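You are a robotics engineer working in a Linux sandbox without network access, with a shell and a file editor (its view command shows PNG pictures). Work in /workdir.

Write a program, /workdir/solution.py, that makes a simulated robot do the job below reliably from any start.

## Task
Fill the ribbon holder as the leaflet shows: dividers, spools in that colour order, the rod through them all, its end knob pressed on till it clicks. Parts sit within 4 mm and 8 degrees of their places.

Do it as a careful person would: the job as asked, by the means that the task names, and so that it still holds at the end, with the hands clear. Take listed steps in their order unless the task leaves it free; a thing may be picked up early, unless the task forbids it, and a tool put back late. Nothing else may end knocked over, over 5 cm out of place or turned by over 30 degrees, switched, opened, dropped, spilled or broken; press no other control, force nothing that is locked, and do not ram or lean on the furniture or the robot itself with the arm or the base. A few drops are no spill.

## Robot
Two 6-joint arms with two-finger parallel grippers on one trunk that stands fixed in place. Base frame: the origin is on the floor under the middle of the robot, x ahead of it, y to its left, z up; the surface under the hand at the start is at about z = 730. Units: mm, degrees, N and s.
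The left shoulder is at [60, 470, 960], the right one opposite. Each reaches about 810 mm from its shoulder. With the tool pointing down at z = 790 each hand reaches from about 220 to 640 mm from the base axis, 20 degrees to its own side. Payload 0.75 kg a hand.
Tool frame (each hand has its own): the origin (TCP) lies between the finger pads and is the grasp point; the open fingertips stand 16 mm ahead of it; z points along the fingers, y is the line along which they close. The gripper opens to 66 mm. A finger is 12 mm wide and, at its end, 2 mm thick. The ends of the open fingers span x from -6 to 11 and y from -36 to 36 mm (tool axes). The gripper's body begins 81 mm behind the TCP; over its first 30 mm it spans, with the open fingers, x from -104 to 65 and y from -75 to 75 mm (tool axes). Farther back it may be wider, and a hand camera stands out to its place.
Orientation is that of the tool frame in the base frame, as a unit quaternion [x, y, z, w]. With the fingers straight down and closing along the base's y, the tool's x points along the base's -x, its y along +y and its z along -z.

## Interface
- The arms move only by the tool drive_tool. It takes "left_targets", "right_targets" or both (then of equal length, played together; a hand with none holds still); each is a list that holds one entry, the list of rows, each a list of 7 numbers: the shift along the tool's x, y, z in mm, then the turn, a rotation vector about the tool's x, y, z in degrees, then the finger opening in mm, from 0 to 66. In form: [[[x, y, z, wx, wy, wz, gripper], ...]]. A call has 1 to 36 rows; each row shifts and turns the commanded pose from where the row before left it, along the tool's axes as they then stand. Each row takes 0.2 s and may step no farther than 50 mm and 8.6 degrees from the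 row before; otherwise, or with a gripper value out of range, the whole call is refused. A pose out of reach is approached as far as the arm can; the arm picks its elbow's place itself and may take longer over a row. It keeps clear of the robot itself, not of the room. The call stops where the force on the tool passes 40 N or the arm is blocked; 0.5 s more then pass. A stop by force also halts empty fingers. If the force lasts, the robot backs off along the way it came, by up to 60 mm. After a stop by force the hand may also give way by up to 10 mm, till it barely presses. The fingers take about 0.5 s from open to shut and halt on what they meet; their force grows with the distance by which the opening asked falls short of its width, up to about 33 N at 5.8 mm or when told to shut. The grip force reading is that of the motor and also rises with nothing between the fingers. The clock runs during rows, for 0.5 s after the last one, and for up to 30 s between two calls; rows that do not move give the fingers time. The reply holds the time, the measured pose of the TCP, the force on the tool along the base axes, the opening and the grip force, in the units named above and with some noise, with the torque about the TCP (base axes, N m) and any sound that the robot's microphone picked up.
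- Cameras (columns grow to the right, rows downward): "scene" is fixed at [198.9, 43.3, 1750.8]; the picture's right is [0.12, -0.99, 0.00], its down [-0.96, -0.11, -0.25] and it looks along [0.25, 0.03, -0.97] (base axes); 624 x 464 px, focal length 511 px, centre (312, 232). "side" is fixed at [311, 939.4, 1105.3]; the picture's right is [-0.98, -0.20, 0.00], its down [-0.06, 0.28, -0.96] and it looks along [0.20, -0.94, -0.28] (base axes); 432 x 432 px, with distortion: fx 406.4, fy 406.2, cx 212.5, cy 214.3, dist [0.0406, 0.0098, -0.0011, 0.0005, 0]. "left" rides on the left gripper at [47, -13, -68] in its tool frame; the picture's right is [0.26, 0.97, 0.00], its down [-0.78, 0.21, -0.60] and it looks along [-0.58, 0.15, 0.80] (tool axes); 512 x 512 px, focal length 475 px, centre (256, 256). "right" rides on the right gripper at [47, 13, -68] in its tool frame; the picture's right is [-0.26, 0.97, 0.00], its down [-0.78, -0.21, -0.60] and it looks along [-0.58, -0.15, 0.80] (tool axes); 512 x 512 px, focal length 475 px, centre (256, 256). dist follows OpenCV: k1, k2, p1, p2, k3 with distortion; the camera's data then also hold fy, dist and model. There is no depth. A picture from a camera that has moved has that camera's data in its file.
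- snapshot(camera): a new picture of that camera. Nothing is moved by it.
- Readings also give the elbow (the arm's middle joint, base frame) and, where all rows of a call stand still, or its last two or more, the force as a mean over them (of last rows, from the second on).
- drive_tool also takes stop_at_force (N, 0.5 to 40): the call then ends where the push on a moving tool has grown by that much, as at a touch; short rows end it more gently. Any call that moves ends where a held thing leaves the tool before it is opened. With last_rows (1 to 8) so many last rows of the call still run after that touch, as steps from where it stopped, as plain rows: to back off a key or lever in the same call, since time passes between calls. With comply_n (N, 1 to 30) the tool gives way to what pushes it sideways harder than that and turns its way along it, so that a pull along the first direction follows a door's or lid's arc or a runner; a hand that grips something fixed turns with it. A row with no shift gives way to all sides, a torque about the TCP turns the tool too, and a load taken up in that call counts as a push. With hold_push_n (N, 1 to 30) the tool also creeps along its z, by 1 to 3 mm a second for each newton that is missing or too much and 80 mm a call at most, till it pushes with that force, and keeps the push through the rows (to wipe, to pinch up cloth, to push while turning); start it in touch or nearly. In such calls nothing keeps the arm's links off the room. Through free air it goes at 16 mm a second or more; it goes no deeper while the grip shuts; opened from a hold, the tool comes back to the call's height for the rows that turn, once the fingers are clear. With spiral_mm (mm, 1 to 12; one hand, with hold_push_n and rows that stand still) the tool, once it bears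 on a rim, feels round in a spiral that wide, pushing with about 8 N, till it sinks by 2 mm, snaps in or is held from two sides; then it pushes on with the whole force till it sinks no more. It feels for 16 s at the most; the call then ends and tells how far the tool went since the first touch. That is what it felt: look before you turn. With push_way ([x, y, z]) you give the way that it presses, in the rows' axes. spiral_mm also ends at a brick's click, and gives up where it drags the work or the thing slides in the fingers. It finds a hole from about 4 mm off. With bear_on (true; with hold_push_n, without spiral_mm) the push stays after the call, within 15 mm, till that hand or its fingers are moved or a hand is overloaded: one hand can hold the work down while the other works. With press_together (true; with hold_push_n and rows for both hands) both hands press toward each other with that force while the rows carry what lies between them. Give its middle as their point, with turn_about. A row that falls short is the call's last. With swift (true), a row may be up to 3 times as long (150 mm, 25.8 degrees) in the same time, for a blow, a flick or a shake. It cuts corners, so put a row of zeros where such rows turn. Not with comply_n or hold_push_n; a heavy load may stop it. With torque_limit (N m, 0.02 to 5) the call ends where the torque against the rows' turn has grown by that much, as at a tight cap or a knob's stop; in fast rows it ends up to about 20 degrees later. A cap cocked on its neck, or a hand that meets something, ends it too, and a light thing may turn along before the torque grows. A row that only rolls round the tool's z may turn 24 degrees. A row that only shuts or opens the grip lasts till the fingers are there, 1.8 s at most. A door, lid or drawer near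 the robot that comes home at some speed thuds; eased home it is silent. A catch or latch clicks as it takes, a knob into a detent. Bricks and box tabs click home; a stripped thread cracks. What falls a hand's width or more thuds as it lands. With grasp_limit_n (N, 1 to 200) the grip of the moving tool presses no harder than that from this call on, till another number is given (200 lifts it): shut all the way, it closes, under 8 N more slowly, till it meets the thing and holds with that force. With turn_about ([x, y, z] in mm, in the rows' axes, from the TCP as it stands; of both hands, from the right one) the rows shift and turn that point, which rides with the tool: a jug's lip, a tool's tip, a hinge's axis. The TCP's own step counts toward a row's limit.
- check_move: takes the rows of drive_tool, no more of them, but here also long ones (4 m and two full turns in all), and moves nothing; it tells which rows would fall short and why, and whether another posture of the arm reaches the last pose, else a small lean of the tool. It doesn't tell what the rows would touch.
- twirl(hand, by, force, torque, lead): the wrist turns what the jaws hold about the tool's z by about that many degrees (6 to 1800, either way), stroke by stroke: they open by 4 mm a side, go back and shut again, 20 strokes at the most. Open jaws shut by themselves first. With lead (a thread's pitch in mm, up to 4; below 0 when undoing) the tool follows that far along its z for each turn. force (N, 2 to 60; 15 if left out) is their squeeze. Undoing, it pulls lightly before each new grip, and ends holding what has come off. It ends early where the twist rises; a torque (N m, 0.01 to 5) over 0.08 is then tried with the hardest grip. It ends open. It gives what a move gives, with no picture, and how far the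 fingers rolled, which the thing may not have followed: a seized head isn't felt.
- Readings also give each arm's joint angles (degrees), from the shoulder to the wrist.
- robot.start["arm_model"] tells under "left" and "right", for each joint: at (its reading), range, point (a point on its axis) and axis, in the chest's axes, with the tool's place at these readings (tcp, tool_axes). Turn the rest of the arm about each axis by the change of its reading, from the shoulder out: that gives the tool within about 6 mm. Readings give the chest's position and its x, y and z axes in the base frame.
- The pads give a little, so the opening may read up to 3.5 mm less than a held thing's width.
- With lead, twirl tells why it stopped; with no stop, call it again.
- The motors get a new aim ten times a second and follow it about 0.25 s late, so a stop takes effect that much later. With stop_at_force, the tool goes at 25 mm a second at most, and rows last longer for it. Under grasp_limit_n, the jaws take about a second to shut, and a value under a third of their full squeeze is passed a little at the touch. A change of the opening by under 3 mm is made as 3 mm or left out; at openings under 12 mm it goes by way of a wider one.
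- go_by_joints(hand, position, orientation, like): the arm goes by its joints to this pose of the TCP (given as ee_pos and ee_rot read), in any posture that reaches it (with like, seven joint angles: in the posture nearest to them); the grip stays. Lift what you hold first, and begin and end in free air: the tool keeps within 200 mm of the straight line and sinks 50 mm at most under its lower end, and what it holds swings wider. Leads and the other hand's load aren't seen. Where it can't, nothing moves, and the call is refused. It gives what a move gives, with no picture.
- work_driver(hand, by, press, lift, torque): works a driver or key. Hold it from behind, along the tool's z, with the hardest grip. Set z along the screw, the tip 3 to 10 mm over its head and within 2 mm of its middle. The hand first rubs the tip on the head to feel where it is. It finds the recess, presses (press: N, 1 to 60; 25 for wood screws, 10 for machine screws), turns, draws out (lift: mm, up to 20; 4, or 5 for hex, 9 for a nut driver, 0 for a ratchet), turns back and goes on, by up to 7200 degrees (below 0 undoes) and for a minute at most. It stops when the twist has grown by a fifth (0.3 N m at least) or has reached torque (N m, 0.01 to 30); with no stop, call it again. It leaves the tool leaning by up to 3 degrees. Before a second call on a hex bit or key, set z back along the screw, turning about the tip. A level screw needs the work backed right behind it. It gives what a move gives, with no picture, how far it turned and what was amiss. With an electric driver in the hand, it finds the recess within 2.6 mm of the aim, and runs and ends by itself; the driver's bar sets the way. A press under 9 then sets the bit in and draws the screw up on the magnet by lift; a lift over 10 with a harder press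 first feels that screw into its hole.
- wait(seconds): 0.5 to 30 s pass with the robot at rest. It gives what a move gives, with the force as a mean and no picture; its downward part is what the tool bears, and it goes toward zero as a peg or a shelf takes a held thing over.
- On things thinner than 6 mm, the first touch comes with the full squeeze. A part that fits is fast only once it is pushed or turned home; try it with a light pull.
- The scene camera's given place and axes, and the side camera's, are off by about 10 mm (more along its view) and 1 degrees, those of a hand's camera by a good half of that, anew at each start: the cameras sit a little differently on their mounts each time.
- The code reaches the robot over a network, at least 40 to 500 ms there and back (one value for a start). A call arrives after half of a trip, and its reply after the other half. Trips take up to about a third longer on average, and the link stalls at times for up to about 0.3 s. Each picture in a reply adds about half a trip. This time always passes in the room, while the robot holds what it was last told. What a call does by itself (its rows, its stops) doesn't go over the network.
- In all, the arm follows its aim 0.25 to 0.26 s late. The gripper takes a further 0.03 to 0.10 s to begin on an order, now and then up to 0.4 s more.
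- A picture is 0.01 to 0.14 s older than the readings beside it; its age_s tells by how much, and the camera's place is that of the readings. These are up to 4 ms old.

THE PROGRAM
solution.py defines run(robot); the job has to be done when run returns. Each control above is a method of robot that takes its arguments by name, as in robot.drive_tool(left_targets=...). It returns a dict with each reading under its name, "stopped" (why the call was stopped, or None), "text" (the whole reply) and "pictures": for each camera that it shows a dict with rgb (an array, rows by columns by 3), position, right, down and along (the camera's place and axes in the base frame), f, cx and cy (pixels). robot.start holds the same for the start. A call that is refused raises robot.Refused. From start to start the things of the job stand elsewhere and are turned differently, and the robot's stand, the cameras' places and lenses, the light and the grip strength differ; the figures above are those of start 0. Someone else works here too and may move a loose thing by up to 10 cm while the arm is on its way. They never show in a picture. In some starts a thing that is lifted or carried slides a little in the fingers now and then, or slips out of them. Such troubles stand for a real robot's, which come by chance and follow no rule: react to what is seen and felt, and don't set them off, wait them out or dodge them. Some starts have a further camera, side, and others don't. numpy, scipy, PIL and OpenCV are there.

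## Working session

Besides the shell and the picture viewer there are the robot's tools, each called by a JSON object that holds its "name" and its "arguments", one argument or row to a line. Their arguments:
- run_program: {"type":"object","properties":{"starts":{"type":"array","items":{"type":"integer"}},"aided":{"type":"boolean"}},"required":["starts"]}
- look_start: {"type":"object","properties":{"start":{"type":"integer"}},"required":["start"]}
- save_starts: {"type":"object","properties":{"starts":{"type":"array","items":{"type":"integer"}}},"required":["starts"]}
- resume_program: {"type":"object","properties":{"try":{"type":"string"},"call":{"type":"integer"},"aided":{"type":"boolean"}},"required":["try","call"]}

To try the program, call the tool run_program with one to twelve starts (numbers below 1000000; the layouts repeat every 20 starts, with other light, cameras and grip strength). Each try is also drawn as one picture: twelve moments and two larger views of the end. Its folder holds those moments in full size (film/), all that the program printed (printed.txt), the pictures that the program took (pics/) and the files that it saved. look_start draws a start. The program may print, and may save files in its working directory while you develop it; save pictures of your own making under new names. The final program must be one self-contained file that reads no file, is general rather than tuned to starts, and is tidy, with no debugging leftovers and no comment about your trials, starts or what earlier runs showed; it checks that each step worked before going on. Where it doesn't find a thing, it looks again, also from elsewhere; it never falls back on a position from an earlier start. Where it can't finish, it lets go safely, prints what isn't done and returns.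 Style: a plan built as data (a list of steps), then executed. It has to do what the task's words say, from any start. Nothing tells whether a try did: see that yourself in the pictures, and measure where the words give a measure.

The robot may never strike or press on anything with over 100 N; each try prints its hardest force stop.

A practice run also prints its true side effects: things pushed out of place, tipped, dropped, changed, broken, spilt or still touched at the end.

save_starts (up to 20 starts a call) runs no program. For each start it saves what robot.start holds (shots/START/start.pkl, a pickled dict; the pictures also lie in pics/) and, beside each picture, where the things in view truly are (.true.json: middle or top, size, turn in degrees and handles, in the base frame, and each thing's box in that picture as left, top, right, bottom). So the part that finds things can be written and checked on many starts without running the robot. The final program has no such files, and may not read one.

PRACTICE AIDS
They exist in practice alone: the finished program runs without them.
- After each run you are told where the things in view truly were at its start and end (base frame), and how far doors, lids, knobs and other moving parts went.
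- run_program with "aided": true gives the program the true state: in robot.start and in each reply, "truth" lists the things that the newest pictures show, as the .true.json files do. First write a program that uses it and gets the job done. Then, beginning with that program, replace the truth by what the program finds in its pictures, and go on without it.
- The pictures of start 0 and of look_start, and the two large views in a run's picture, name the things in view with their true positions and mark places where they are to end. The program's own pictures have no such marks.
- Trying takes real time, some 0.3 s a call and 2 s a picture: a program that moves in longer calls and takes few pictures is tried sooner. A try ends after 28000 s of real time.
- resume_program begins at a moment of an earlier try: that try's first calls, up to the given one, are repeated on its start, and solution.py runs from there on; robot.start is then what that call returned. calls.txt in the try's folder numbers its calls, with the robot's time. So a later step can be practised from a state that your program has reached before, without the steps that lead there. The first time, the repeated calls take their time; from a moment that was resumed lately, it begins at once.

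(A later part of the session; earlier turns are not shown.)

```bash
cd /workdir && cat src/2_vision.py src/5_handling.py
```

```text
# ------------------------------------------------------------------ pictures

class Picture:
    """A camera's picture, ready for edge searches."""

    BINS = 8

    def __init__(self, shot):
        self.rgb = np.ascontiguousarray(shot["rgb"])
        self.given = frame(np.array([shot["right"], shot["down"], shot["along"]], float).T, shot["position"])
        self.focal = np.array([shot["f"], shot.get("fy", shot["f"])], float)
        self.centre = np.array([shot["cx"], shot["cy"]], float) - 0.5
        if shot.get("dist") is not None:
            lens = np.array([[self.focal[0], 0, self.centre[0]], [0, self.focal[1], self.centre[1]], [0, 0, 1]])
            self.rgb = cv2.undistort(self.rgb, lens, np.array(shot["dist"], float))
        self.size = np.array(self.rgb.shape[1::-1])
        gain = 185 / max(np.percentile(self.rgb.max(2), 85), 60)
        self.light = cv2.GaussianBlur((self.rgb * np.float32(gain)) ** 2, (0, 0), 0.8)
        self.covered = np.zeros(self.rgb.shape[:2], np.uint8)
        self.camera = self.given
        self.distances = None

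    def project(self, points):
        local = carry(inv(self.camera), points)
        return local[..., :2] / np.maximum(local[..., 2:], 4) * self.focal + self.centre

    def on_level(self, pixels, height):
        """Where the rays through these pixels meet a level plane."""
        flat = (np.asarray(pixels, float) - self.centre) / self.focal
        rays = np.concatenate([flat, np.ones_like(flat[..., :1])], -1) @ self.camera[:3, :3].T
        return self.camera[:3, 3] + rays * (height - self.camera[2, 3]) / np.minimum(rays[..., 2:], -1e-6)

    def cover(self, points):
        """Keep the outline of these points out of later searches."""
        hull = cv2.convexHull(self.project(points).round().astype(np.int32))
        cv2.polylines(cv2.fillConvexPoly(self.covered, hull, 1), [hull], True, 1, 9)

    def cover_fingers(self, mount, opening):
        self.camera = mount
        for side in (-1, 1):
            self.cover([finger_corner(opening, side, *k) for k in itertools.product((0, 62), (0, 1), (0, 1))])

    def shows(self, pixels):
        spot = np.clip(pixels, 0, self.size - 1).round().astype(int)
        inside = ((pixels > 3) & (pixels < self.size - 4)).all(-1)
        return inside & (self.covered[spot[..., 1], spot[..., 0]] == 0)

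    def edge_distances(self):
        """For each direction, every pixel's distance from the nearest edge that runs that way."""
        if self.distances is None:
            smooth = cv2.GaussianBlur(np.sqrt(self.light), (0, 0), 0.8)
            dx, dy = cv2.Sobel(smooth, -1, 1, 0), cv2.Sobel(smooth, -1, 0, 1)
            best = (dx ** 2 + dy ** 2).argmax(2)[..., None]
            dx, dy = (np.take_along_axis(d, best, 2)[..., 0] for d in (dx, dy))
            edge = cv2.Canny(dx.astype(np.int16), dy.astype(np.int16), 20, 36, L2gradient=True) > 0
            edge &= self.covered == 0
            way = np.arctan2(dy, dx) / np.pi * self.BINS
            self.distances = np.array([
                cv2.distanceTransform(
                    np.uint8(~(edge & (abs((way - k + self.BINS / 2) % self.BINS - self.BINS / 2) < 0.95))),
                    cv2.DIST_L2, 3)
                for k in range(self.BINS)])
        return self.distances

    def find_edges(self, pixels, normals, reach):
        """Offsets along the normals to the likeliest edges, and how clear these are."""
        steps = np.arange(-reach - 1.5, reach + 1.6, 0.5)
        profile = 0
        for along in (-2, -1, 0, 1, 2):
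            spots = pixels[:, None] + steps[:, None] * normals[:, None] + along * normals[:, None, ::-1] * [1, -1]
            profile = profile + cv2.remap(self.light, np.float32(spots), None, cv2.INTER_LINEAR,
                                          borderMode=cv2.BORDER_REPLICATE) / 5
        slope = norm(profile[:, 4:] - profile[:, :-4], axis=2)
        contrast = norm(np.sqrt(profile[:, 5:-1]) - np.sqrt(profile[:, 1:-5]), axis=2)
        before, peak, after, steps = slope[:, :-2], slope[:, 1:-1], slope[:, 2:], steps[3:-3]
        merit = ((peak >= before) & (peak > after)) * np.minimum(contrast, 35) * np.exp(-(steps / reach) ** 2)
        pick = np.arange(len(pixels)), merit.argmax(1)
        bend = np.minimum(before[pick] - 2 * peak[pick] + after[pick], -1e-6)
        offsets = steps[pick[1]] + 0.25 * np.clip((before[pick] - after[pick]) / bend, -1, 1)
        return offsets, np.clip((contrast[pick] - 5) / 14, 0, 1) * (merit[pick] > 0)


class Thing:
    """A shape at a pose, with the doubt about that pose.

    The doubt is given along and about the axes of the hinge, by default the bench's at the thing's origin.
    A thing that rides on another moves with it, and counts toward how well the other is seen.
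    """

    def __init__(self, name, shape, pose, doubt=(0, 0, 0, 0, 0, 0), hinge=None, rides_on=None):
        self.name, self.shape, self.pose = name, shape, pose
        self.doubt, self.hinge, self.rides_on = np.array(doubt, float), hinge, rides_on
        self.seen = 0
        self.support = 0.0

    def copy(self, pose=None, doubt=None):
        return Thing(self.name, self.shape, self.pose if pose is None else pose,
                     self.doubt if doubt is None else doubt, self.hinge, self.rides_on)

    def spread(self):
        """The twists that unit errors give, and the point that they turn about."""
        hinge = shift(*self.pose[:3, 3]) if self.hinge is None else self.hinge
        return (np.kron(np.eye(2), hinge[:3, :3]) * self.doubt)[:, self.doubt > 0], hinge[:3, 3]


class Fit:
    """Moves the camera and the things, each within its doubt, till their edges match a picture.

    The camera's doubt is a matrix that takes independent unit errors to a twist about the pivot.
    The things passed in are not changed: the fitted copies are in `things`. Screens only hide.
    """

    NOISE = 0.8
    STRIDE = 6
    random = np.random.default_rng(0)

    def __init__(self, picture, camera, things, spread=None, pivot=None, screens=()):
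        self.picture, self.screens = picture, screens
        self.things = [thing.copy() for thing in things]
        self.starts = [camera] + [thing.pose for thing in things]
        own = np.zeros((6, 0)) if spread is None else spread, camera[:3, 3] if pivot is None else pivot
        self.spreads, self.pivots = zip(own, *(thing.spread() for thing in things))
        self.moves = np.array([[False] + [mover is None or mover.name in (thing.name, thing.rides_on) for thing in things]
                               for mover in [None, *things]])
        ends = np.cumsum([0] + [spread.shape[1] for spread in self.spreads])
        self.blocks = [slice(a, b) for a, b in zip(ends, ends[1:])]
        self.errors = np.zeros(ends[-1])
        self.covariance = np.eye(ends[-1])
        self.matches = self.support = 0.0
        self.place()
        self.sample()
        if len(self.points) >= 8:
            self.solve()

    def solve(self):
        loose = [k for k in range(1, len(self.blocks)) if self.sway(k, self.moves[k, self.owners]) > 4]
        firm = ~self.moves[loose].any(0)[self.owners]
        self.search(0, firm if firm.sum() > 120 else np.ones_like(firm))
        for k in loose:
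            self.search(k, self.moves[k, self.owners])
        for reach in (6, 4, 3, 2):
            self.refine(reach)

    def place(self):
        steps = [nudge(np.eye(4), spread @ self.errors[block], pivot)
                 for spread, block, pivot in zip(self.spreads, self.blocks, self.pivots)]
        self.camera = self.picture.camera = steps[0] @ self.starts[0]
        for k, thing in enumerate(self.things, 1):
            thing.pose = self.starts[k]
            for mover in np.flatnonzero(self.moves[:, k])[:0:-1]:
                thing.pose = steps[mover] @ thing.pose

    def sample(self):
        """Choose evenly spaced edge points that the camera can see."""
        picture, eye = self.picture, self.camera[:3, 3]
        found = []
        for k, thing in enumerate(self.things, 1):
            points, ways = thing.shape.edges(carry(inv(thing.pose), eye))
            points = carry(thing.pose, points)
            pixels = picture.project(points)
            along = picture.project(points + Shape.SPACING * ways @ thing.pose[:3, :3].T) - pixels
            keep = np.arange(len(points)) * 0.618034 % 1 < norm(along, axis=1) / self.STRIDE
            keep &= picture.shows(pixels) & ((points - eye) @ self.camera[:3, 2] > 15)
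            found.append((points[keep], unit(along[keep])[:, ::-1] * [-1, 1], np.full(keep.sum(), k)))
        points, normals, owners = (np.concatenate(column) for column in zip(*found))
        clear = np.ones(len(points), bool)
        for thing in (*self.things, *self.screens):
            back = inv(thing.pose)
            clear[clear] = ~thing.shape.hides(carry(back, eye), carry(back, points[clear]))
        self.points, self.normals, self.owners = points[clear], normals[clear], owners[clear]

    def slopes(self, k, chosen):
        """How far the chosen edges move across themselves for each unit error of block k."""
        points = self.points[chosen]
        local = carry(inv(self.camera), points)
        across = self.normals[chosen] * self.picture.focal / local[:, 2:]
        pull = np.c_[across, -(across * local[:, :2]).sum(1) / local[:, 2]] @ self.camera[:3, :3].T
        rows = np.c_[pull, np.radians(np.cross(points - self.pivots[k], pull))] @ self.spreads[k]
        return rows if k else -rows

    def sway(self, k, chosen):
        return np.sqrt((self.slopes(k, chosen) ** 2).sum(1).mean()) if chosen.sum() >= 8 else 0.0

    def search(self, k, chosen):
        """Coarse-to-fine random search over block k, scored by nearness to the picture's edges."""
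        sway = self.sway(k, chosen)
        if sway < 2:
            return
        chosen = self.random.permutation(np.flatnonzero(chosen))[:220]
        _, gains, modes = np.linalg.svd(self.slopes(k, chosen) / np.sqrt(len(chosen)), full_matrices=False)
        modes, gains = modes[gains > 0.3], gains[gains > 0.3]
        distances = self.picture.edge_distances()
        normals = self.normals[chosen]
        bins = np.round(np.arctan2(normals[:, 1], normals[:, 0]) / np.pi * Picture.BINS).astype(int) % Picture.BINS
        arms = self.points[chosen] - self.pivots[k]
        now = self.errors[self.blocks[k]]

        def score(trials, blur):
            steps = trials @ modes @ self.spreads[k].T * (1 if k else -1)
            spins = Rotation.from_rotvec(steps[:, 3:], degrees=True).as_matrix()
            pixels = self.picture.project(arms @ spins.transpose(0, 2, 1) + (steps[:, :3] + self.pivots[k])[:, None])
            spot = np.clip(pixels, 0, self.picture.size - 1).round().astype(int)
            match = 1 / (1 + (distances[bins, spot[..., 1], spot[..., 0]] / blur) ** 2)
            match = np.where(self.picture.shows(pixels), match, 0.3).mean(1)
            return match - 0.003 * ((now + trials @ modes) ** 2).sum(1)

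        blur = max(2.0, sway / 4)
        trials = 1.3 * self.random.standard_normal((int(min(120 * sway, 3000)), len(gains)))
        trials[0] = 0
        while True:
            trials = trials[np.argsort(-score(trials, blur))]
            if blur < 1.6:
                break
            seeds = []
            while len(trials) and len(seeds) < (16 if blur > 3 else 6):
                seeds.append(trials[0])
                trials = trials[norm((trials - trials[0]) * gains, axis=1) > blur]
            scatter = self.random.standard_normal((60, len(seeds), len(gains))) * np.minimum(0.6 * blur / gains, 0.7)
            scatter[0] = 0
            trials = (np.array(seeds) + scatter).reshape(-1, len(gains))
            blur *= 0.65
        self.errors[self.blocks[k]] = now + trials[0] @ modes
        self.place()
        self.sample()

    def refine(self, reach):
        """One round of robust least squares on the edges found within reach."""
        if len(self.points) < 8:
            return
        offsets, clarity = self.picture.find_edges(self.picture.project(self.points), self.normals, reach)
        rows = np.zeros((len(offsets), len(self.errors)))
        for k, block in enumerate(self.blocks):
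            chosen = self.moves[k, self.owners]
            rows[chosen, block] = self.slopes(k, chosen)
        step = np.zeros(len(self.errors))
        for width in (0.6, 0.4, 0.25):
            weights = clarity / (1 + ((offsets - rows @ step) / (width * reach)) ** 2) / (self.NOISE * reach / 2) ** 2
            self.covariance = inv(rows.T @ (rows * weights[:, None]) + np.eye(len(step)))
            step = self.covariance @ (rows.T @ (weights * offsets) - self.errors)
        leeway = np.clip(0.33 * self.picture.focal[0] / norm(self.points - self.camera[:3, 3], axis=1), 1, 1.7)
        matched = np.minimum(2 * clarity, 1) * (abs(offsets - rows @ step) < leeway)
        for k, thing in enumerate(self.things, 1):
            own = matched[self.moves[k, self.owners]]
            thing.seen, thing.support = len(own), own.sum() / max(len(own), 1)
        self.matches, self.support = matched.sum(), matched.mean()
        self.errors += step
        self.place()
        if reach > 2:
            self.sample()

    def camera_error(self):
        """The camera's unit errors as fitted, and a square root of what doubt about them is left."""
        block = self.blocks[0]
        return self.errors[block], np.linalg.cholesky(self.covariance[block, block])


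# ------------------------------------------------------------------ handling

class Grip:
    """A pose of the tool in a part's frame, and the part's width between the fingers."""

    def __init__(self, tool, width):
        self.tool, self.width = tool, width


def pinch(point, width, lean, beyond):
    """The grip that closes along a pose's y axis, leans from its z axis and ends so far beyond its origin."""
    return Grip(point @ turn(y=-lean) @ DOWN @ shift(z=beyond - FINGER_END), width)


def skim(lean):
    """How far beyond a flat divider's middle the fingers may end, at this lean from the vertical."""
    return (1.7 - 5.05 * np.sin(np.radians(abs(lean)))) / np.cos(np.radians(lean))


LEANS = (10, 15, 20, 25, 30, 35)
TIPPING = (50, -45, 45, 55, -40, -50, 60, 70, -70, 80, -80, 90)
# The grips with which parts are fitted, then those that serve only to move them or stand them up; the best first.
FITTING = {
    DIVIDER: [pinch(shift(-13, 0, 21), 4, lean, 0) for lean in LEANS],
    SPOOL: [pinch(shift(z=SPOOL_RADIUS - 9), 18, lean, 0) for lean in LEANS],
    ROD: [pinch(shift(y=11) @ turn(z=-90), 22, lean, 8) for lean in (25, 30, 35)],
    KNOB: [pinch(shift(z=10.5), 22, -35, 6.5)],
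}
MOVING = {
    DIVIDER: [*FITTING[DIVIDER], *(pinch(shift(z=26), 4, lean, 0) for lean in (0, -15, -30, 45)),
              *(pinch(shift(z=20.4) @ turn(x=90), 41, lean, skim(lean)) for lean in (0, 15, -15, 30, -30)),
              *(pinch(shift(z=17) @ turn(z=90), 62, lean, skim(90 - abs(lean))) for lean in TIPPING)],
    SPOOL: [*FITTING[SPOOL], *(pinch(turn(z=90), 53, lean, 5) for lean in (*TIPPING, 20, 0))],
    ROD: [*FITTING[ROD], *(pinch(shift(y=y) @ turn(z=spin), 9, 0, 5) for y in (-50, -90, -15) for spin in (90, -90))],
    KNOB: [pinch(shift(z=9.5), 22, lean, 5.5) for lean in (*LEANS, 0, *range(-10, -181, -10), *range(40, 180, 10))],
}
# The turns that leave a part looking the same.
LIKENESSES = {
    DIVIDER: [turn(z=flip) for flip in (0, 180)],
    SPOOL: [turn(y=spin) @ turn(z=flip) for spin in range(0, 360, 15) for flip in (0, 180)],
    ROD: [turn(y=spin) for spin in range(0, 360, 20)],
    KNOB: [turn(z=spin) for spin in range(0, 360, 20)],
}

Hold = namedtuple("Hold", "arm grip pose opening ease merit")
NO_HOLD = Hold(None, None, None, 0, 0, -np.inf)


def retreat(tool):
    """The steepest way up that stays between the fingers."""
    return unit((0, 0, 1) - tool[2, 1] * tool[:3, 1])


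def leg(one, other, arms, grips, elbow):
    """The best pair of holds, with one hand and grip, at two places; None if there is none."""
    for grip in grips:
        pairs = [(one(arm, grip), other(arm, grip)) for arm in arms
                 if one(arm, grip).ease > elbow and other(arm, grip).ease > elbow]
        if pairs:
            return max(pairs, key=lambda pair: pair[0].merit + pair[1].merit)
    return None


class Handler(Bench):
    """Takes parts from where they lie to where they are needed."""

    def __init__(self, robot):
        super().__init__(robot)
        self.misses = deque(maxlen=3)  # tool poses at which a grasp has just failed

    def free(self, points, margins, but):
        """Whether these points keep clear of what stands on the board."""
        return not any(thing.shape.meets(carry(inv(thing.pose), points), margins)
                       for thing in self.lying() if thing is not but)

    def room(self, part, tool, width):
        """The opening with which the hand fits round a part, at this pose and on its way there; 0 if none."""
        if tool[2, 2] > -0.45 or abs(tool[2, 1]) > 0.8 or any(abs(twist(tool, miss)).max() < 4 for miss in self.misses):
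            return 0
        for play, margin in ((28, 2), (12, 1.5), (6, 0.5)):
            opening = min(width + play, 66)
            hand = hand_points(opening)
            points, margins = carry(tool, hand), 0.07 * (FINGER_END - hand[:, 2])
            above = points[:, 2] + BOARD_THICKNESS * (off_board(points) > margins) > margins - 0.5
            if above.all() and all(self.free(points + back * retreat(tool), margin + margins, part) for back in (0, 20)):
                return opening
        return 0

    def place(self, part, pose):
        """A function that gives the best hold, for a hand and a grip, on a part that lies at this pose."""
        @functools.cache
        def best_hold(arm, grip):
            holds = [NO_HOLD]
            for likeness in LIKENESSES[part.shape]:
                tool = pose @ likeness @ grip.tool
                opening = self.room(part, tool, grip.width)
                ease = min(arm.comfort(tool), 70 if opening >= grip.width + 12 else EASY_ELBOW) if opening else 0
                if ease > USABLE_ELBOW:
                    merit = ease + opening - 0.2 * norm(twist(tool, DOWN)[3:]) + 40 * -tool[2, 2] - 40 * abs(tool[2, 1])
                    holds.append(Hold(arm, grip, pose @ likeness, opening, ease, merit))
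            return max(holds, key=lambda hold: hold.merit)
        return best_hold

    def spots(self, part):
        """Free places on the board where a part can rest, those that lie best for both hands first."""
        middle = carry(self.left.base, (300, 0, 0))[1]
        corners = part.shape.corners
        bulk = np.array(list(itertools.product(*(np.linspace(low, high, int((high - low) / 12) + 2)
                                                 for low, high in zip(corners.min(0), corners.max(0))))))
        choices = itertools.product((-178, -110, -40, 95), range(-300, 301, 25), range(-180, 180, 30),
                                    range(len(RESTS[part.shape])))
        for x, y, angle, rest in sorted(choices, key=lambda c: c[0] + abs(c[1] - middle) + 1.5 * abs(c[2]) + 150 * c[3]):
            pose = shift(x, y) @ turn(z=angle) @ RESTS[part.shape][rest]
            points = carry(pose, bulk)
            beside_mat = (abs(points[:, :2]) > (MAT_X + 3, MAT_Y + 3)).any(1)
            if beside_mat.all() and off_board(points).max() < -5 and self.free(points, np.full(len(bulk), 12), part):
                yield self.place(part, pose)

    def route(self, part, goal, arms):
        """The first leg of a part's way to its goal: the hold to take, and that at a spot if the leg falls short."""
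        @functools.cache
        def end(arm, grip):
            ease = min(arm.comfort(goal @ grip.tool), 70)
            return Hold(arm, grip, goal, 0, ease, ease)

        def last_leg(place, elbow):
            return leg(end, place, arms, FITTING[part.shape], elbow)

        def relay(one, other, elbow=USABLE_ELBOW):
            return leg(one, other, self.arms, MOVING[part.shape], elbow)

        start = self.place(part, part.pose)
        direct = last_leg(start, EASY_ELBOW) or last_leg(start, USABLE_ELBOW)
        if direct:
            return direct[1], None
        spots = list(itertools.islice(self.spots(part), 200))
        for first, last, count in ((EASY_ELBOW, EASY_ELBOW, 20), (EASY_ELBOW, USABLE_ELBOW, 20),
                                   (USABLE_ELBOW, USABLE_ELBOW, len(spots))):
            for spot in spots[:count]:
                if relay(start, spot, first) and last_leg(spot, last):
                    return relay(start, spot, first)
        lasts = list(itertools.islice((spot for spot in spots if last_leg(spot, USABLE_ELBOW)), 12))
        for elbow, spot in itertools.product((EASY_ELBOW, USABLE_ELBOW), spots):
            if relay(start, spot, elbow) and any(relay(spot, last, elbow) for last in lasts):
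                return relay(start, spot, elbow)
        self.misses.clear()
        raise Trouble(f"the {part.name} lies so that no hand can bring it to its place")

    def fetch(self, part, goal, arms):
        """Get a part into one of these hands, ready to be fitted, handing it over by way of the board if need be."""
        if part.pose is None:
            raise Trouble(f"the {part.name} was not found")
        for _ in range(5):
            hold, spot = self.route(part, goal, arms)
            say('route', part.name, hold.arm.side, 'width', hold.grip.width, 'open', hold.opening, 'ease %.0f' % hold.ease, 'tool', twist(hold.pose @ hold.grip.tool, DOWN), 'grip', twist(hold.grip.tool, DOWN), 'spot', None if spot is None else (P(spot.pose), round(spot.ease)))  #dev
            self.pick(part, hold)
            if spot is None:
                return hold.arm
            self.set_down(spot)
        raise Trouble(f"the {part.name} did not get within reach")

    def pick(self, part, hold):
        arm = hold.arm
        self.make_way(arm)
        self.grasp(part, hold, 40 * retreat(hold.pose @ hold.grip.tool))
        part.rides_on = None
        arm.move((shift(*20 * retreat(arm.tool)) @ arm.tool, 7), (shift(*60 * retreat(arm.tool)) @ arm.tool, FAST), ease=False)

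    def grasp(self, part, hold, approach):
        """Close a hand on a part, coming from this offset and looking on the way."""
        arm, grip, part.pose = hold.arm, hold.grip, hold.pose
        arm.opening = hold.opening
        arm.settle()
        arm.travel(shift(*approach) @ part.pose @ grip.tool)
        self.confirm(arm, part, 2 * part.doubt)
        for share in (0.3, 0) if hold.opening < grip.width + 20 else (0,):
            for _ in range(4):
                target = shift(*share * approach) @ part.pose @ grip.tool
                arm.move((target, 12 if hold.opening >= grip.width + 20 else 4), free=False)
                self.confirm(arm, part)
                miss = twist(inv(shift(*share * approach) @ part.pose @ grip.tool) @ arm.tool, np.eye(4))
                say('  miss', miss)  #dev
                if (abs(miss[:3]) < (2, 1.2, 2)).all():
                    break
        tool = arm.tool  #dev
        if norm(miss[:3]) < 5:
            arm.grip(0)
        say('  gap', arm.gap, arm.reply[arm.side + '_grip_force'], twist(inv(tool) @ arm.tool, np.eye(4)))  #dev
        if not arm.pinches(grip.width):
            self.misses.append(part.pose @ grip.tool)
            part.lose()
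            arm.grip(hold.opening)
            raise Trouble(f"the {part.name} was not gripped")
        slide = twist(inv(arm.tool) @ part.pose @ grip.tool, np.eye(4)) * [1, 0, 1, 0, 1, 0]
        arm.held, arm.width = part, grip.width
        arm.hold = arm.grasped = nudge(np.eye(4), slide) @ inv(grip.tool)

    def lower(self, arm, pose, depth):
        """Let the held part down to so far below a pose, in steps that cannot press hard; returns the height left."""
        height = (arm.tool @ arm.hold - pose)[2, 3]
        while height > -depth + 1:
            target = max(height - 4.5, -depth) if height < 8 else 2
            arm.move((shift(z=target) @ pose @ inv(arm.hold), 4), free=False)
            before, height = height, (arm.tool @ arm.hold - pose)[2, 3]
            say('  lower %.1f' % target, twist(arm.tool @ arm.hold, pose), arm.force)  #dev
            if before - height < 0.5 * (before - target):
                break
        return height

    def release(self, arm, opening):
        """Ease the grip before opening it, lest the pads flick the part, and draw the hand back."""
        part, arm.held = arm.held, None
        part.pose = arm.tool @ arm.hold
        arm.grip(arm.width - 0.6, opening)
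        away = unit(retreat(arm.tool) - arm.tool[:3, 2])
        arm.move((shift(*22 * away) @ arm.tool, 7), (shift(*40 * away) @ arm.tool, FAST), ease=False)

    def set_down(self, spot):
        arm, part = spot.arm, spot.arm.held
        arm.travel(shift(z=10) @ spot.pose @ inv(arm.hold))
        self.look(arm)
        self.lower(arm, spot.pose, 6)
        self.release(arm, spot.opening)
        part.pose, part.doubt = nudge(spot.pose, twist(part.pose, spot.pose) * [1, 1, 0, 0, 0, 1]), LEVEL_DOUBT
        before = part.pose  #dev
        self.confirm(arm, part, 2 * part.doubt)
        say('  stands', twist(part.pose, before))  #dev

    def empty_hands(self):
        """Set down what the hands hold, on any spots that they reach."""
        for arm in (arm for arm in self.arms if arm.held):
            grip = Grip(inv(arm.hold), arm.width)
            spot = next((spot(arm, grip) for spot in self.spots(arm.held) if spot(arm, grip).ease), None)
            if spot is None:
                raise Trouble(f"there is no room to put the {arm.held.name} down")
            self.make_way(arm)
            self.set_down(spot)
```

```bash
cd /workdir && cat src/3_arm.py && cat dev/full.py dev/hooks.py dev/e18.py dev/sum.sh dev/sub.py dev/b.sh
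```

```text
# ------------------------------------------------------------------ arms

DOWN = turn(y=180)
TRAVEL_HEIGHT = 140
FAST = 36  # mm a row
EASY_ELBOW, USABLE_ELBOW = 50, 37
TRUNK_FRONT, TRUNK_TOP = 180, 945  # the robot's body with its margin, in the base frame


def solve(forward, pose, joints):
    """Joint angles near the given ones at which forward() gives the pose, and the miss that is left."""
    for _ in range(40):
        reached, slopes = forward(joints)[:2]
        miss = twist(pose, reached)
        if abs(miss).max() < 0.002:
            break
        step = np.linalg.solve(slopes.T @ slopes + 1e-4 * np.eye(6), slopes.T @ miss)
        joints = joints + step * min(1, 20 / abs(step).max())
    return joints, abs(miss).max()


def lever(offset):
    """Takes a twist about a point to the same twist about a point at this offset from it."""
    matrix = np.eye(6)
    matrix[:3, 3:] = np.radians(np.cross(np.eye(3), offset)).T
    return matrix


class Chain:
    """An arm's kinematics as the robot reads them, in the base frame."""

    REAL = [0, 1, 3, 4, 5, 6]

    def __init__(self, start, side):
        model = start["arm_model"][side]
        chest = frame(np.array(start["chest axes"]).T, start["chest position"])
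        self.home, self.limits, points, axes = (np.array(model[key])[self.REAL]
                                                for key in ("at", "range", "point", "axis"))
        self.points, self.axes = carry(chest, points), unit(axes @ chest[:3, :3].T)
        self.tool = chest @ frame(np.array(model["tool_axes"]).T, model["tcp"])

    def forward(self, joints):
        """The tool's pose, and its twist for a degree of each joint."""
        pose, axes, points = np.eye(4), [], []
        for axis, point, angle in zip(self.axes, self.points, joints - self.home):
            axes.append(pose[:3, :3] @ axis)
            points.append(carry(pose, point))
            pose = pose @ shift(*point) @ turn(*axis * angle) @ shift(*-point)
        pose = pose @ self.tool
        return pose, np.c_[np.radians(np.cross(axes, pose[:3, 3] - points)), axes].T


class Arm:
    """Moves one hand in the bench frame.

    How far the tool truly lies from its readings is learnt on the way, by a Kalman filter
    that the hand camera feeds.
    """

    # Errors of the readings: joint zeros, joint sag, the bench's place, and a rest that is local.
    DOUBT = np.r_[0.6, 0.6, 0.8, 2.2, 2.2, 3.2, 0.01, 0.06, 0.1, 0.3, 0.4, 0.01,
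                  18, 18, 5, 0.3, 0.3, 1.1, 1.2, 1.2, 1.2, 0.4, 0.4, 0.4]
    LOCAL = slice(18, 24)
    JITTER = np.r_[0.3, 0.3, 0.3, 0.15, 0.15, 0.15]
    STRAIGHT_ELBOW = 22
    STIFFNESS = np.r_[1.2, 3.0, 4.4, 1.3, 1.6, 1.4]  # N m a degree

    def __init__(self, robot, side):
        self.robot, self.side = robot, side
        self.chain = Chain(robot.start, side)
        self.joints = self.chain.home
        self.aim = self.take(robot.start)
        self.opening = 66.0
        self.command = self.joints
        self.read_mount = self.mount = inv(self.aim) @ Picture(robot.start["pictures"][side]).given
        self.base = np.eye(4)
        self.errors, self.covariance = np.zeros(len(self.DOUBT)), np.diag(self.DOUBT ** 2)
        self.looked_from = self.aim
        self.held, self.width, self.hold, self.grasped = None, 0, np.eye(4), np.eye(4)

    # What the arm knows about itself.

    def take(self, reply):
        """Take in a reply's readings."""
        self.reply = reply
        self.gap = reply[self.side + "_opening"]
        self.force = np.array(reply[self.side + "_ft_force"])
        pose = frame(Rotation.from_quat(reply[self.side + "_ee_rot"]).as_matrix(), reply[self.side + "_ee_pos"])
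        self.joints = solve(self.chain.forward, pose, np.array(reply[self.side + "_joint angles"])[Chain.REAL])[0]
        return pose

    def forward(self, joints):
        """The tool's true pose at these readings, and its twists for the joints and for the errors."""
        load = self.chain.forward(joints)[1][2]
        pose, slopes = self.chain.forward(joints + self.errors[:6] + self.errors[6:12] * load)
        base = nudge(self.base, self.errors[12:18], np.zeros(3))
        pose, slopes = base @ pose, np.kron(np.eye(2), base[:3, :3]) @ slopes
        return (nudge(pose, self.errors[self.LOCAL]), slopes,
                np.c_[slopes, slopes * load, lever(pose[:3, 3]), np.eye(6)])

    @property
    def tool(self):
        return self.forward(self.joints)[0]

    @property
    def shoulder(self):
        return carry(self.base, self.chain.points[1])

    def pinches(self, width):
        return width - min(4, width * 0.6) < self.gap < width + 2

    def joints_for(self, pose, seed=None):
        """Joint angles that reach a pose, or None."""
        joints, miss = solve(self.forward, pose, self.chain.home if seed is None else seed)
        if seed is None:
            joints = (joints + 180) % 360 - 180
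        within = (joints > self.chain.limits[:, 0] + 3).all() and (joints < self.chain.limits[:, 1] - 3).all()
        return joints if miss < 0.01 and within and joints[2] > self.STRAIGHT_ELBOW else None

    def comfort(self, pose):
        """How far elbow and wrist are from straight, at a pose and on the way down to it; 0 if it can't be had."""
        low = self.joints_for(pose)
        high = None if low is None else self.joints_for(shift(z=max(TRAVEL_HEIGHT - pose[2, 3], 0)) @ pose, low)
        if high is None or abs(low[5]) > 160:
            return 0
        x, _, z = carry(self.chain.forward(low)[0], hand_points(66)).T
        return 0 if ((x < TRUNK_FRONT) & (z < TRUNK_TOP)).any() else min(low[2], high[2], 2.5 * low[4], 2.5 * high[4])

    def picture(self):
        """A new picture from the hand camera; the doubt about the tool grows with the way since the last."""
        picture = Picture(self.robot.snapshot(camera=self.side)["pictures"][self.side])
        read = picture.given @ inv(self.read_mount)
        self.joints = solve(self.chain.forward, read, self.joints)[0]
        keep = np.ones(len(self.errors))
        keep[self.LOCAL] = np.exp(-norm(twist(read, self.looked_from) * [1, 1, 1, 4, 4, 4]) / 200)
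        self.errors = self.errors * keep
        self.covariance = self.covariance * np.outer(keep, keep) + np.diag((1 - keep ** 2) * self.DOUBT ** 2)
        self.covariance[self.LOCAL, self.LOCAL] += np.diag(self.JITTER ** 2)
        self.looked_from = read
        return picture

    def calibrate(self):
        """Find how the camera sits on the hand, from the fingers in its picture."""
        spread = np.kron(np.eye(2), self.read_mount[:3, :3]) * [4, 4, 8, 0.55, 0.55, 0.55]
        for opening in (66, 50, 35):
            self.grip(opening)
            picture = self.picture()
            fingers = Thing("fingers", fingers_shape(self.gap), np.eye(4), (0, 0.1, 0, 0, 0, 0))
            fit = max((Fit(picture, self.read_mount, [fingers], spread) for _ in range(6)), key=lambda fit: fit.support)
            say('calibrate', self.side, opening, len(fit.points), '%.2f' % fit.support, fit.errors)  #dev
            if fit.support > 0.85:
                self.mount, self.opening = fit.camera, 66
                return
        raise Trouble(f"the {self.side} camera does not make out its fingers")

    def fit(self, picture, things, widen=1.0):
        pose, _, slopes = self.forward(self.joints)
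        spread = widen * np.linalg.cholesky(slopes @ self.covariance @ slopes.T)
        return Fit(picture, pose @ self.mount, things, spread, pose[:3, 3])

    def learn(self, fit):
        """Correct the model of the readings by a fit of the hand camera's picture."""
        slopes = self.forward(self.joints)[2]
        before = slopes @ self.covariance @ slopes.T
        gain = self.covariance @ slopes.T @ inv(before)
        left = fit.spreads[0] @ fit.camera_error()[1]
        self.covariance = self.covariance - gain @ (before - left @ left.T) @ gain.T
        for _ in range(3):
            self.errors = self.errors + gain @ twist(fit.camera @ inv(self.mount), self.tool)

    # Moves.

    def rows(self, commands):
        """The rows that take the robot's aim through these joint commands."""
        rows = []
        for joints in commands:
            start, way = self.aim, twist(self.chain.forward(joints)[0], self.aim)
            count = int(max(norm(way[:3]) / 49, norm(way[3:]) / 8.4)) + 1
            for k in range(1, count + 1):
                row = twist(inv(self.aim) @ nudge(start, way * k / count), np.eye(4)).round(2)
                rows.append([*row.tolist(), float(self.opening)])
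                self.aim = self.aim @ nudge(np.eye(4), row)
        self.command = commands[-1]
        return rows

    def drive(self, commands):
        """Send joint commands; returns why the robot stopped, if it did."""
        rows = self.rows(commands)
        for first in range(0, len(rows), 36):
            reply = self.robot.drive_tool(**{self.side + "_targets": [rows[first:first + 36]]})
            self.take(reply)
            if reply["stopped"]:
                self.settle()
                break
        if self.held and not self.pinches(self.width):
            lost, self.held = self.held, None
            lost.pose, lost.last_pose = None, self.tool @ self.hold
            raise Trouble(f"the {lost.name} slipped out of the fingers")
        return reply["stopped"]

    def settle(self):
        """Command the arm to stay where it is. Rows are relative, so this also fixes where they start from."""
        self.command = self.joints + self.lead(self.joints, 0)
        self.aim = self.chain.forward(self.command)[0]
        try:
            self.take(self.robot.go_by_joints(
                hand=self.side, position=self.aim[:3, 3].tolist(), like=np.insert(self.command, 2, 0).tolist(),
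                orientation=Rotation.from_matrix(self.aim[:3, :3]).as_quat().tolist()))
        except self.robot.Refused:
            pass

    def lead(self, joints, ways):
        """How far the command must lie beyond joints that sag and that slide these ways against friction."""
        load = -self.chain.forward(joints)[1][2]
        sag = np.r_[0, 0.194 * load[1] - 0.11 * load[2], 0.09 * load[2], 0.12 * load[3], 0, 0]
        return ways * np.r_[0.15, 0.07 + 0.085 * load[1], 0.34, 0.09, 0.12, 0.08] - sag

    def pressing(self, pose, force):
        """The joint command with which the tool, held at a pose, presses with this force."""
        joints = solve(self.forward, pose, self.joints)[0]
        torques = np.degrees(force @ self.forward(joints)[1][:3]) / 1000
        return joints + self.lead(joints, 0) + torques / self.STIFFNESS

    def path(self, legs, ease=True):
        """Joint angles, row by row, along straight legs given as (pose, mm a row); None if out of reach."""
        poses = [self.tool] + [pose for pose, _ in legs]
        ways = [twist(end, start) for start, end in zip(poses, poses[1:])]
        lengths = [max(norm(way[:3]), 5 * norm(way[3:]), 0.01) for way in ways]
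        path, done = [self.joints], 0
        for start, way, length, (_, pace) in zip(poses, ways, lengths, legs):
            share = 0
            while share < 1:
                step = min(pace, 3 + 1.5 * done, 0.5 + 0.45 * (sum(lengths) - done) if ease else pace)
                step = min(step, (1 - share) * length + 1e-6)
                share, done = share + step / length, done + step
                path.append(self.joints_for(nudge(start, way * share), path[-1]))
                if path[-1] is None:
                    return None

    def follow(self, path, free=True):
        """Drive along a joint path, leading each joint by as much as it will trail."""
        if path is None:
            raise Trouble(f"the {self.side} hand does not reach that far")
        ways, commands = np.zeros(6), []
        for before, joints in zip(path, path[1:]):
            ways = np.clip(ways + (joints - before) / 0.08, -1, 1)
            commands.append(joints + self.lead(joints, ways))
        stopped = self.drive(commands)
        if free and stopped:
            raise Trouble(f"the {self.side} arm was stopped: {stopped}")

    def move(self, *legs, ease=True, free=True):
        self.follow(self.path(legs, ease), free)

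    def travel(self, pose, ease=True):
        """Go to a pose over the top of everything on the bench: straight if that can be, else by the joints."""
        here = self.tool
        height = max(TRAVEL_HEIGHT, min(here[2, 3], pose[2, 3]))
        stations = [shift(z=height - end[2, 3]) @ end for end in (here, pose) if end[2, 3] < height - 12]
        path = self.path([(station, FAST) for station in (*stations, pose)], ease)
        if path is None or norm(twist(pose, here)[3:]) > 50:
            self.follow(self.swing(pose))
            path = self.path([(pose, FAST)], ease)
        self.follow(path)

    def swing(self, pose):
        """A joint path that rises and then swings to high above a pose, or None."""
        for height in range(TRAVEL_HEIGHT + 30, TRAVEL_HEIGHT - 21, -10):
            start, end = (shift(z=max(height - end[2, 3], 0)) @ end for end in (self.tool, pose))
            rise, joints = self.path([(start, FAST)], False), self.joints_for(end)
            if rise is not None and joints is not None:
                angles = np.linspace(0, np.pi, int(abs(joints - rise[-1]).max() / 4) + 3)[1:, None]
                return np.vstack([rise, rise[-1] + (1 - np.cos(angles)) / 2 * (joints - rise[-1])])
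        return None

    def grip(self, *openings):
        """Stop pressing on anything, then move the fingers through these openings."""
        self.drive([self.joints + self.lead(self.joints, 0)])
        for opening in openings:
            self.opening = min(opening, 66)
            self.drive([self.command])


import traceback
def verdict(robot):
    r = robot.snapshot(camera='scene'); t = r.get('truth')
    if not t: return
    t = t['things'] if isinstance(t, dict) else t
    get = lambda n: np.array([x['centre'] for x in t if x['name'] == n]).reshape(-1, 3)
    d, s, rod, knob = get('divider'), get('ribbon spool'), get('spool rod'), get('end knob')
    if len(d) == 4 and len(rod) and len(knob):
        o = d.mean(0); u = (rod[0] - knob[0]) * [1, 1, 0]; u /= norm(u); R = np.array([np.cross(u, [0, 0, 1]), u, [0, 0, 1]])
        rel = lambda a: sorted(((a - o * [1, 1, 0]) @ R.T).tolist(), key=lambda p: -p[1])
        dd = np.array(rel(d)) - [(0, y, 768.5) for y in GROOVES]
        ds = np.array(rel(s)) - [(0, y, 774.5) for y in BAYS] if len(s) == 5 else np.full((1, 3), 99.)
        say('VERDICT div %.1f spool %.1f' % (norm(dd, axis=1).max(), norm(ds, axis=1).max()), 'spool y', ds[:, 1], 'x', ds[:, 0], 'rod', np.array(rel(rod))[0], 'knob', np.array(rel(knob))[0], 'tilts', [x['tilt'] for x in t if x['name'] in ('divider', 'ribbon spool')])
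    else: say('VERDICT incomplete', len(d), len(s), len(rod), len(knob))
_run = run
def run(robot):
    robot = Rec(robot)
    try: _run(robot); verdict(robot)
    except Exception: say(traceback.format_exc()); print('CRASH', traceback.format_exc()[-300:])

# ---------------- dev hooks
import pickle, time, os
np.set_printoptions(suppress=True, linewidth=200, precision=1)
DEV = dict(n=0, calls=0, log=[], truth=None, t=0)
def say(*a):
    with open('dev.txt', 'a') as f: print('[c%d t%.0f]' % (DEV['calls'], DEV['t']), *a, file=f)
class Rec:
    def __init__(s, robot): s.r = robot; s.start = DEV['start'] = robot.start; s.Refused = robot.Refused
    def __getattr__(s, name):
        if name.startswith('__') or name == 'r': raise AttributeError(name)
        f = getattr(s.r, name)
        def call(**kw):
            r = f(**kw); DEV['calls'] += 1; DEV['t'] = r.get('clock', DEV['t'])
            if name == 'snapshot': DEV['shot'] = r['pictures'][kw['camera']]
            if r.get('truth'): DEV['truth'] = r['truth']
            extra = [l for l in r['text'].split('\n') if not l.startswith(('left', 'right', 'chest', 'clock', 'stops so far'))]
            if name != 'snapshot' and (extra or r['stopped']): say('  TEXT', r['stopped'], extra)
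            return r
        return call
    def __getstate__(s): return {}
def overlay(fits, label):
    p = fits[-1].picture; keep = p.camera
    im = (255 * (p.rgb[:, :, ::-1] / 255) ** .75).astype(np.uint8).copy()
    for fit in fits:
        p.camera = fit.camera
        if len(fit.points) >= 8:
            px = p.project(fit.points); off, w = p.find_edges(px, fit.normals, 3)
            for q, a, o in zip(px, w, off):
                cv2.circle(im, tuple((q * 16).astype(int)), 14, (255, 0, 0) if a < .2 else (0, 255, 0) if abs(o) < 1 else (0, 0, 255), -1, cv2.LINE_AA, 4)
    p.camera = keep
    if im.shape[0] == im.shape[1]: im = im[::-1, ::-1].copy()
    cv2.putText(im, label, (3, 18), 0, .65, (0, 255, 255), 2)
    cv2.imwrite('v%03d.jpg' % DEV['calls'], im, [1, 88])
_fit_init = Fit.__init__
FITS = []
def _fit(self, *a, **k): _fit_init(self, *a, **k); FITS.append(self)
Fit.__init__ = _fit
_look = Bench.look
def look(self, arm, *a, **k):
    FITS.clear(); T0 = arm.tool; h0 = arm.hold; e0 = arm.errors.copy()
    try: return _look(self, arm, *a, **k)
    finally:
        if FITS:
            f = FITS[-1]; f = ([x for x in FITS if x.things[1:] and x.things[1].seen == self.holder.seen and x.things[1].support == self.holder.support] or [f])[-1]; held = [x for x in FITS[:-1] if len(x.things) == 1]; held = [x for x in held if x.things[0].pose is arm.hold] or held[:1]
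            say('  look', arm.side[0], 'n%d sup%.2f' % (len(f.points), f.support), 'dtool', twist(arm.tool, T0),
                ' '.join('%s:%d/%.2f' % (t.name.replace('divider ', 'd').replace(' spool', ''), t.seen, t.support) for t in f.things if t.seen > 10),
                ('HELD %d/%.2f %s' % (held[0].things[0].seen, held[0].things[0].support, twist(arm.hold, h0))) if held and arm.held else '')
            overlay(held + [f], '%d %s' % (DEV['calls'], arm.side))
            if DEV.get('keep'): pickle.dump(dict(shot=DEV['shot'], side=arm.side, mount=arm.mount, gap=arm.gap, fits=[dict(camera=x.camera, things=[(t.name, t.pose, t.seen, t.support) for t in x.things]) for x in held + [f]]), open('k%03d.pkl' % DEV['calls'], 'wb'))
Bench.look = look
def P(pose): return twist(pose, np.eye(4))
def things_of(b): return [b.holder] + b.parts
def checkpoint(bench, name):
    name += '2' * os.path.exists('cp_%s.pkl' % name); say('CHECKPOINT', name)
    th = things_of(bench)
    arms = [{k: (th.index(v) if k == 'held' and v is not None else v) for k, v in a.__dict__.items() if k not in ('robot', 'chain')} for a in bench.arms]
    plain = lambda d: {k: v for k, v in d.items() if isinstance(v, (np.ndarray, int, float, str, tuple, bool, type(None))) and not (isinstance(v, tuple) and v and isinstance(v[0], Arm))}
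    pickle.dump(dict(start=DEV['start'], arms=arms, things=[plain(t.__dict__) for t in th], bench=plain(bench.__dict__), calls=DEV['calls']), open('cp_%s.pkl' % name, 'wb'))
def restore(robot, path):
    d = pickle.load(open(path, 'rb')); robot.start = DEV['start'] = d['start']; DEV['calls'] = d['calls']
    bench = Job(robot); th = things_of(bench)
    for a, x in zip(bench.arms, d['arms']):
        a.__dict__.update(x); a.held = None if x['held'] is None else th[x['held']]
    for t, x in zip(th, d['things']): t.__dict__.update(x)
    bench.__dict__.update(d['bench']); bench.holder.pose[2, 3] = MAT_TOP
    return bench

def resume(robot, paths):
    """Pick the checkpoint whose joints match the present readings."""
    now = robot.start
    for path in paths:
        d = pickle.load(open('/workdir/runs/' + path, 'rb'))
        if all(abs(np.array(a['reply'][a['side'] + '_ee_pos']) - now[a['side'] + '_ee_pos']).max() < 3 for a in d['arms']):
            job = restore(robot, '/workdir/runs/' + path); DEV['t'] = now['clock']; say('RESUMED', path)
            for arm in job.arms: arm.take(now)
            return job
    raise SystemExit('no checkpoint')

_drive = Arm.drive
def drive(self, commands, **o):
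    r = _drive(self, commands, **o)
    with open('joints.txt', 'a') as f: print(DEV['calls'], int(self.side == 'left'), *np.r_[self.command, self.joints, self.force, self.reply[self.side + '_torque'], self.chain.forward(self.joints)[1].ravel()].round(4), file=f)
    return r
Arm.drive = drive

_follow = Arm.follow
def follow(self, path, free=True):
    q0 = self.joints
    try: return _follow(self, path, free)
    finally:
        if path is not None:
            ways = np.zeros(6)
            for a, b in zip(path, path[1:]): ways = np.clip(ways + (b - a) / 0.08, -1, 1)
            with open('moves.txt', 'a') as f: print(DEV['calls'], int(self.side == 'left'), int(free), int(bool(self.held)), len(path), *np.r_[q0, path[-1], ways, self.command, self.joints, self.chain.forward(self.joints)[1].ravel()].round(4), file=f)
Arm.follow = follow


_identify = identify
def identify(part, picture, point, screens):
    camera = picture.camera
    pickle.dump(dict(shot=DEV['shot'], covered=np.packbits(picture.covered), camera=camera, point=point, name=part.name, last=part.last_pose,
                     screens=[(t.name, t.pose) for t in screens], truth=DEV['truth']), open('id%03d.pkl' % DEV['calls'], 'wb'))
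    found = _identify(part, picture, point, screens)
    overlay([Fit(picture, camera, [found.copy(doubt=np.zeros(6))], screens=screens)], 'ID %d %.2f' % (DEV['calls'], found.support))
    return found

def run(robot):
    robot = Rec(robot)
    job = resume(robot, ['034_start55/cp_lay_spoolorange.pkl']); arm = job.left
    rng = np.random.default_rng(0); res = {}
    def seen(spool, seat):
        job.look(arm, spool, (2, 2, 2, 1.5, 0, 2)); return P(inv(job.holder.pose @ seat) @ spool.pose)
    for n in range(48):
        bay = n // 24; spool = job.spools[COLOUR_ORDER[bay]]; seat = shift(0, BAYS[bay], HOLDER_FLOOR + SPOOL_RADIUS)
        soft, deep = n % 2, n // 2 % 2
        depth = 9 if deep else 6
        grip = pinch(shift(z=SPOOL_RADIUS - depth), 18, 20, 0)
        now = P(inv(job.holder.pose @ seat) @ spool.pose)
        spool.pose = job.holder.pose @ seat @ shift(*now[:2]); spool.rides_on = None
        up = 0
        if bay == 0 and deep: grip = pinch(shift(z=SPOOL_RADIUS - 6), 18, 20, 0); up = 3
        try:
            job.grasp(spool, Hold(arm, grip, spool.pose, 25, 0, 0), np.array([0, 0, 25.]))
        except Trouble as e: say('TROUBLE', e); spool.pose = job.holder.pose @ seat; arm.move((shift(z=30) @ arm.tool, 7)); continue
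        arm.move((job.holder.pose @ seat @ shift(z=8) @ inv(arm.hold), 5), free=False); job.watch(arm)
        job.lower(arm, job.holder.pose @ seat @ shift(z=up), 0)
        off = job.offset(arm, seat)
        arm.held = None; spool.pose = arm.tool @ arm.hold; spool.rides_on = 'holder'; t0 = arm.tool
        arm.grip(*([17.4, 23] if soft else [23])); d1 = twist(arm.tool, t0)[1]
        spool.pose = job.holder.pose @ seat @ shift(*off[:2]); a = seen(spool, seat)
        away = unit(retreat(arm.tool) - arm.tool[:3, 2]); t0 = arm.tool
        arm.move((shift(*22 * away) @ arm.tool, 7), (shift(*40 * away) @ arm.tool, FAST), ease=False); d2 = twist(arm.tool, t0)[1]
        spool.pose = job.holder.pose @ seat @ shift(*a[:2]); b = seen(spool, seat)
        say('CYCLE', bay, 'soft', soft, 'deep', deep, 'held', off[:4], 'hand %.1f' % d1, 'open', a[[0, 1, 3]], 'hand %.1f' % d2, 'away', b[[0, 1]])
        res.setdefault((bay, soft, deep), []).append(round(b[1] - off[1], 1))
    for k, v in res.items(): say('RES', k, np.array(v))
#!/bin/bash
# sum.sh RUN : one short report for each start
cd /workdir
for d in $(ls -dv runs/$1_*); do f=$d/dev.txt
echo "== $d  pecks $(grep -c PECK $f) nips $(grep -c NIP $f) feeds $(grep -c FEED $f) knobtries $(grep -c ' KNOB' $f) press $(grep PRESS $f | awk '{printf "%s%s ",$4,($5=="True"?"!":"")}') pull $(grep PULL $f | awk '{printf "%s ",$4}') $(grep 'SEATED knob' $f | tail -1 | sed -E 's/.*holder/holder/')"
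grep -E "TROUBLE|LOCATE|Error|VERDICT|heard: [^s]" $f | sed -E "s, tilts.*,," | cut -c1-170 | head -14
done
def sub(f,a,b):
    f='/workdir/src/'+{1:'1_shapes',2:'2_vision',3:'3_arm',4:'4_bench',5:'5_handling',6:'6_job'}[f]+'.py'
    s=open(f).read(); assert s.count(a)==1,(f,s.count(a),a); open(f,'w').write(s.replace(a,b))
#!/bin/bash
# b.sh experiment.py : dev build
cd /workdir; cat src/[1-9]_*.py dev/hooks.py "$@" > solution.py; python3 -m py_compile solution.py; date
```

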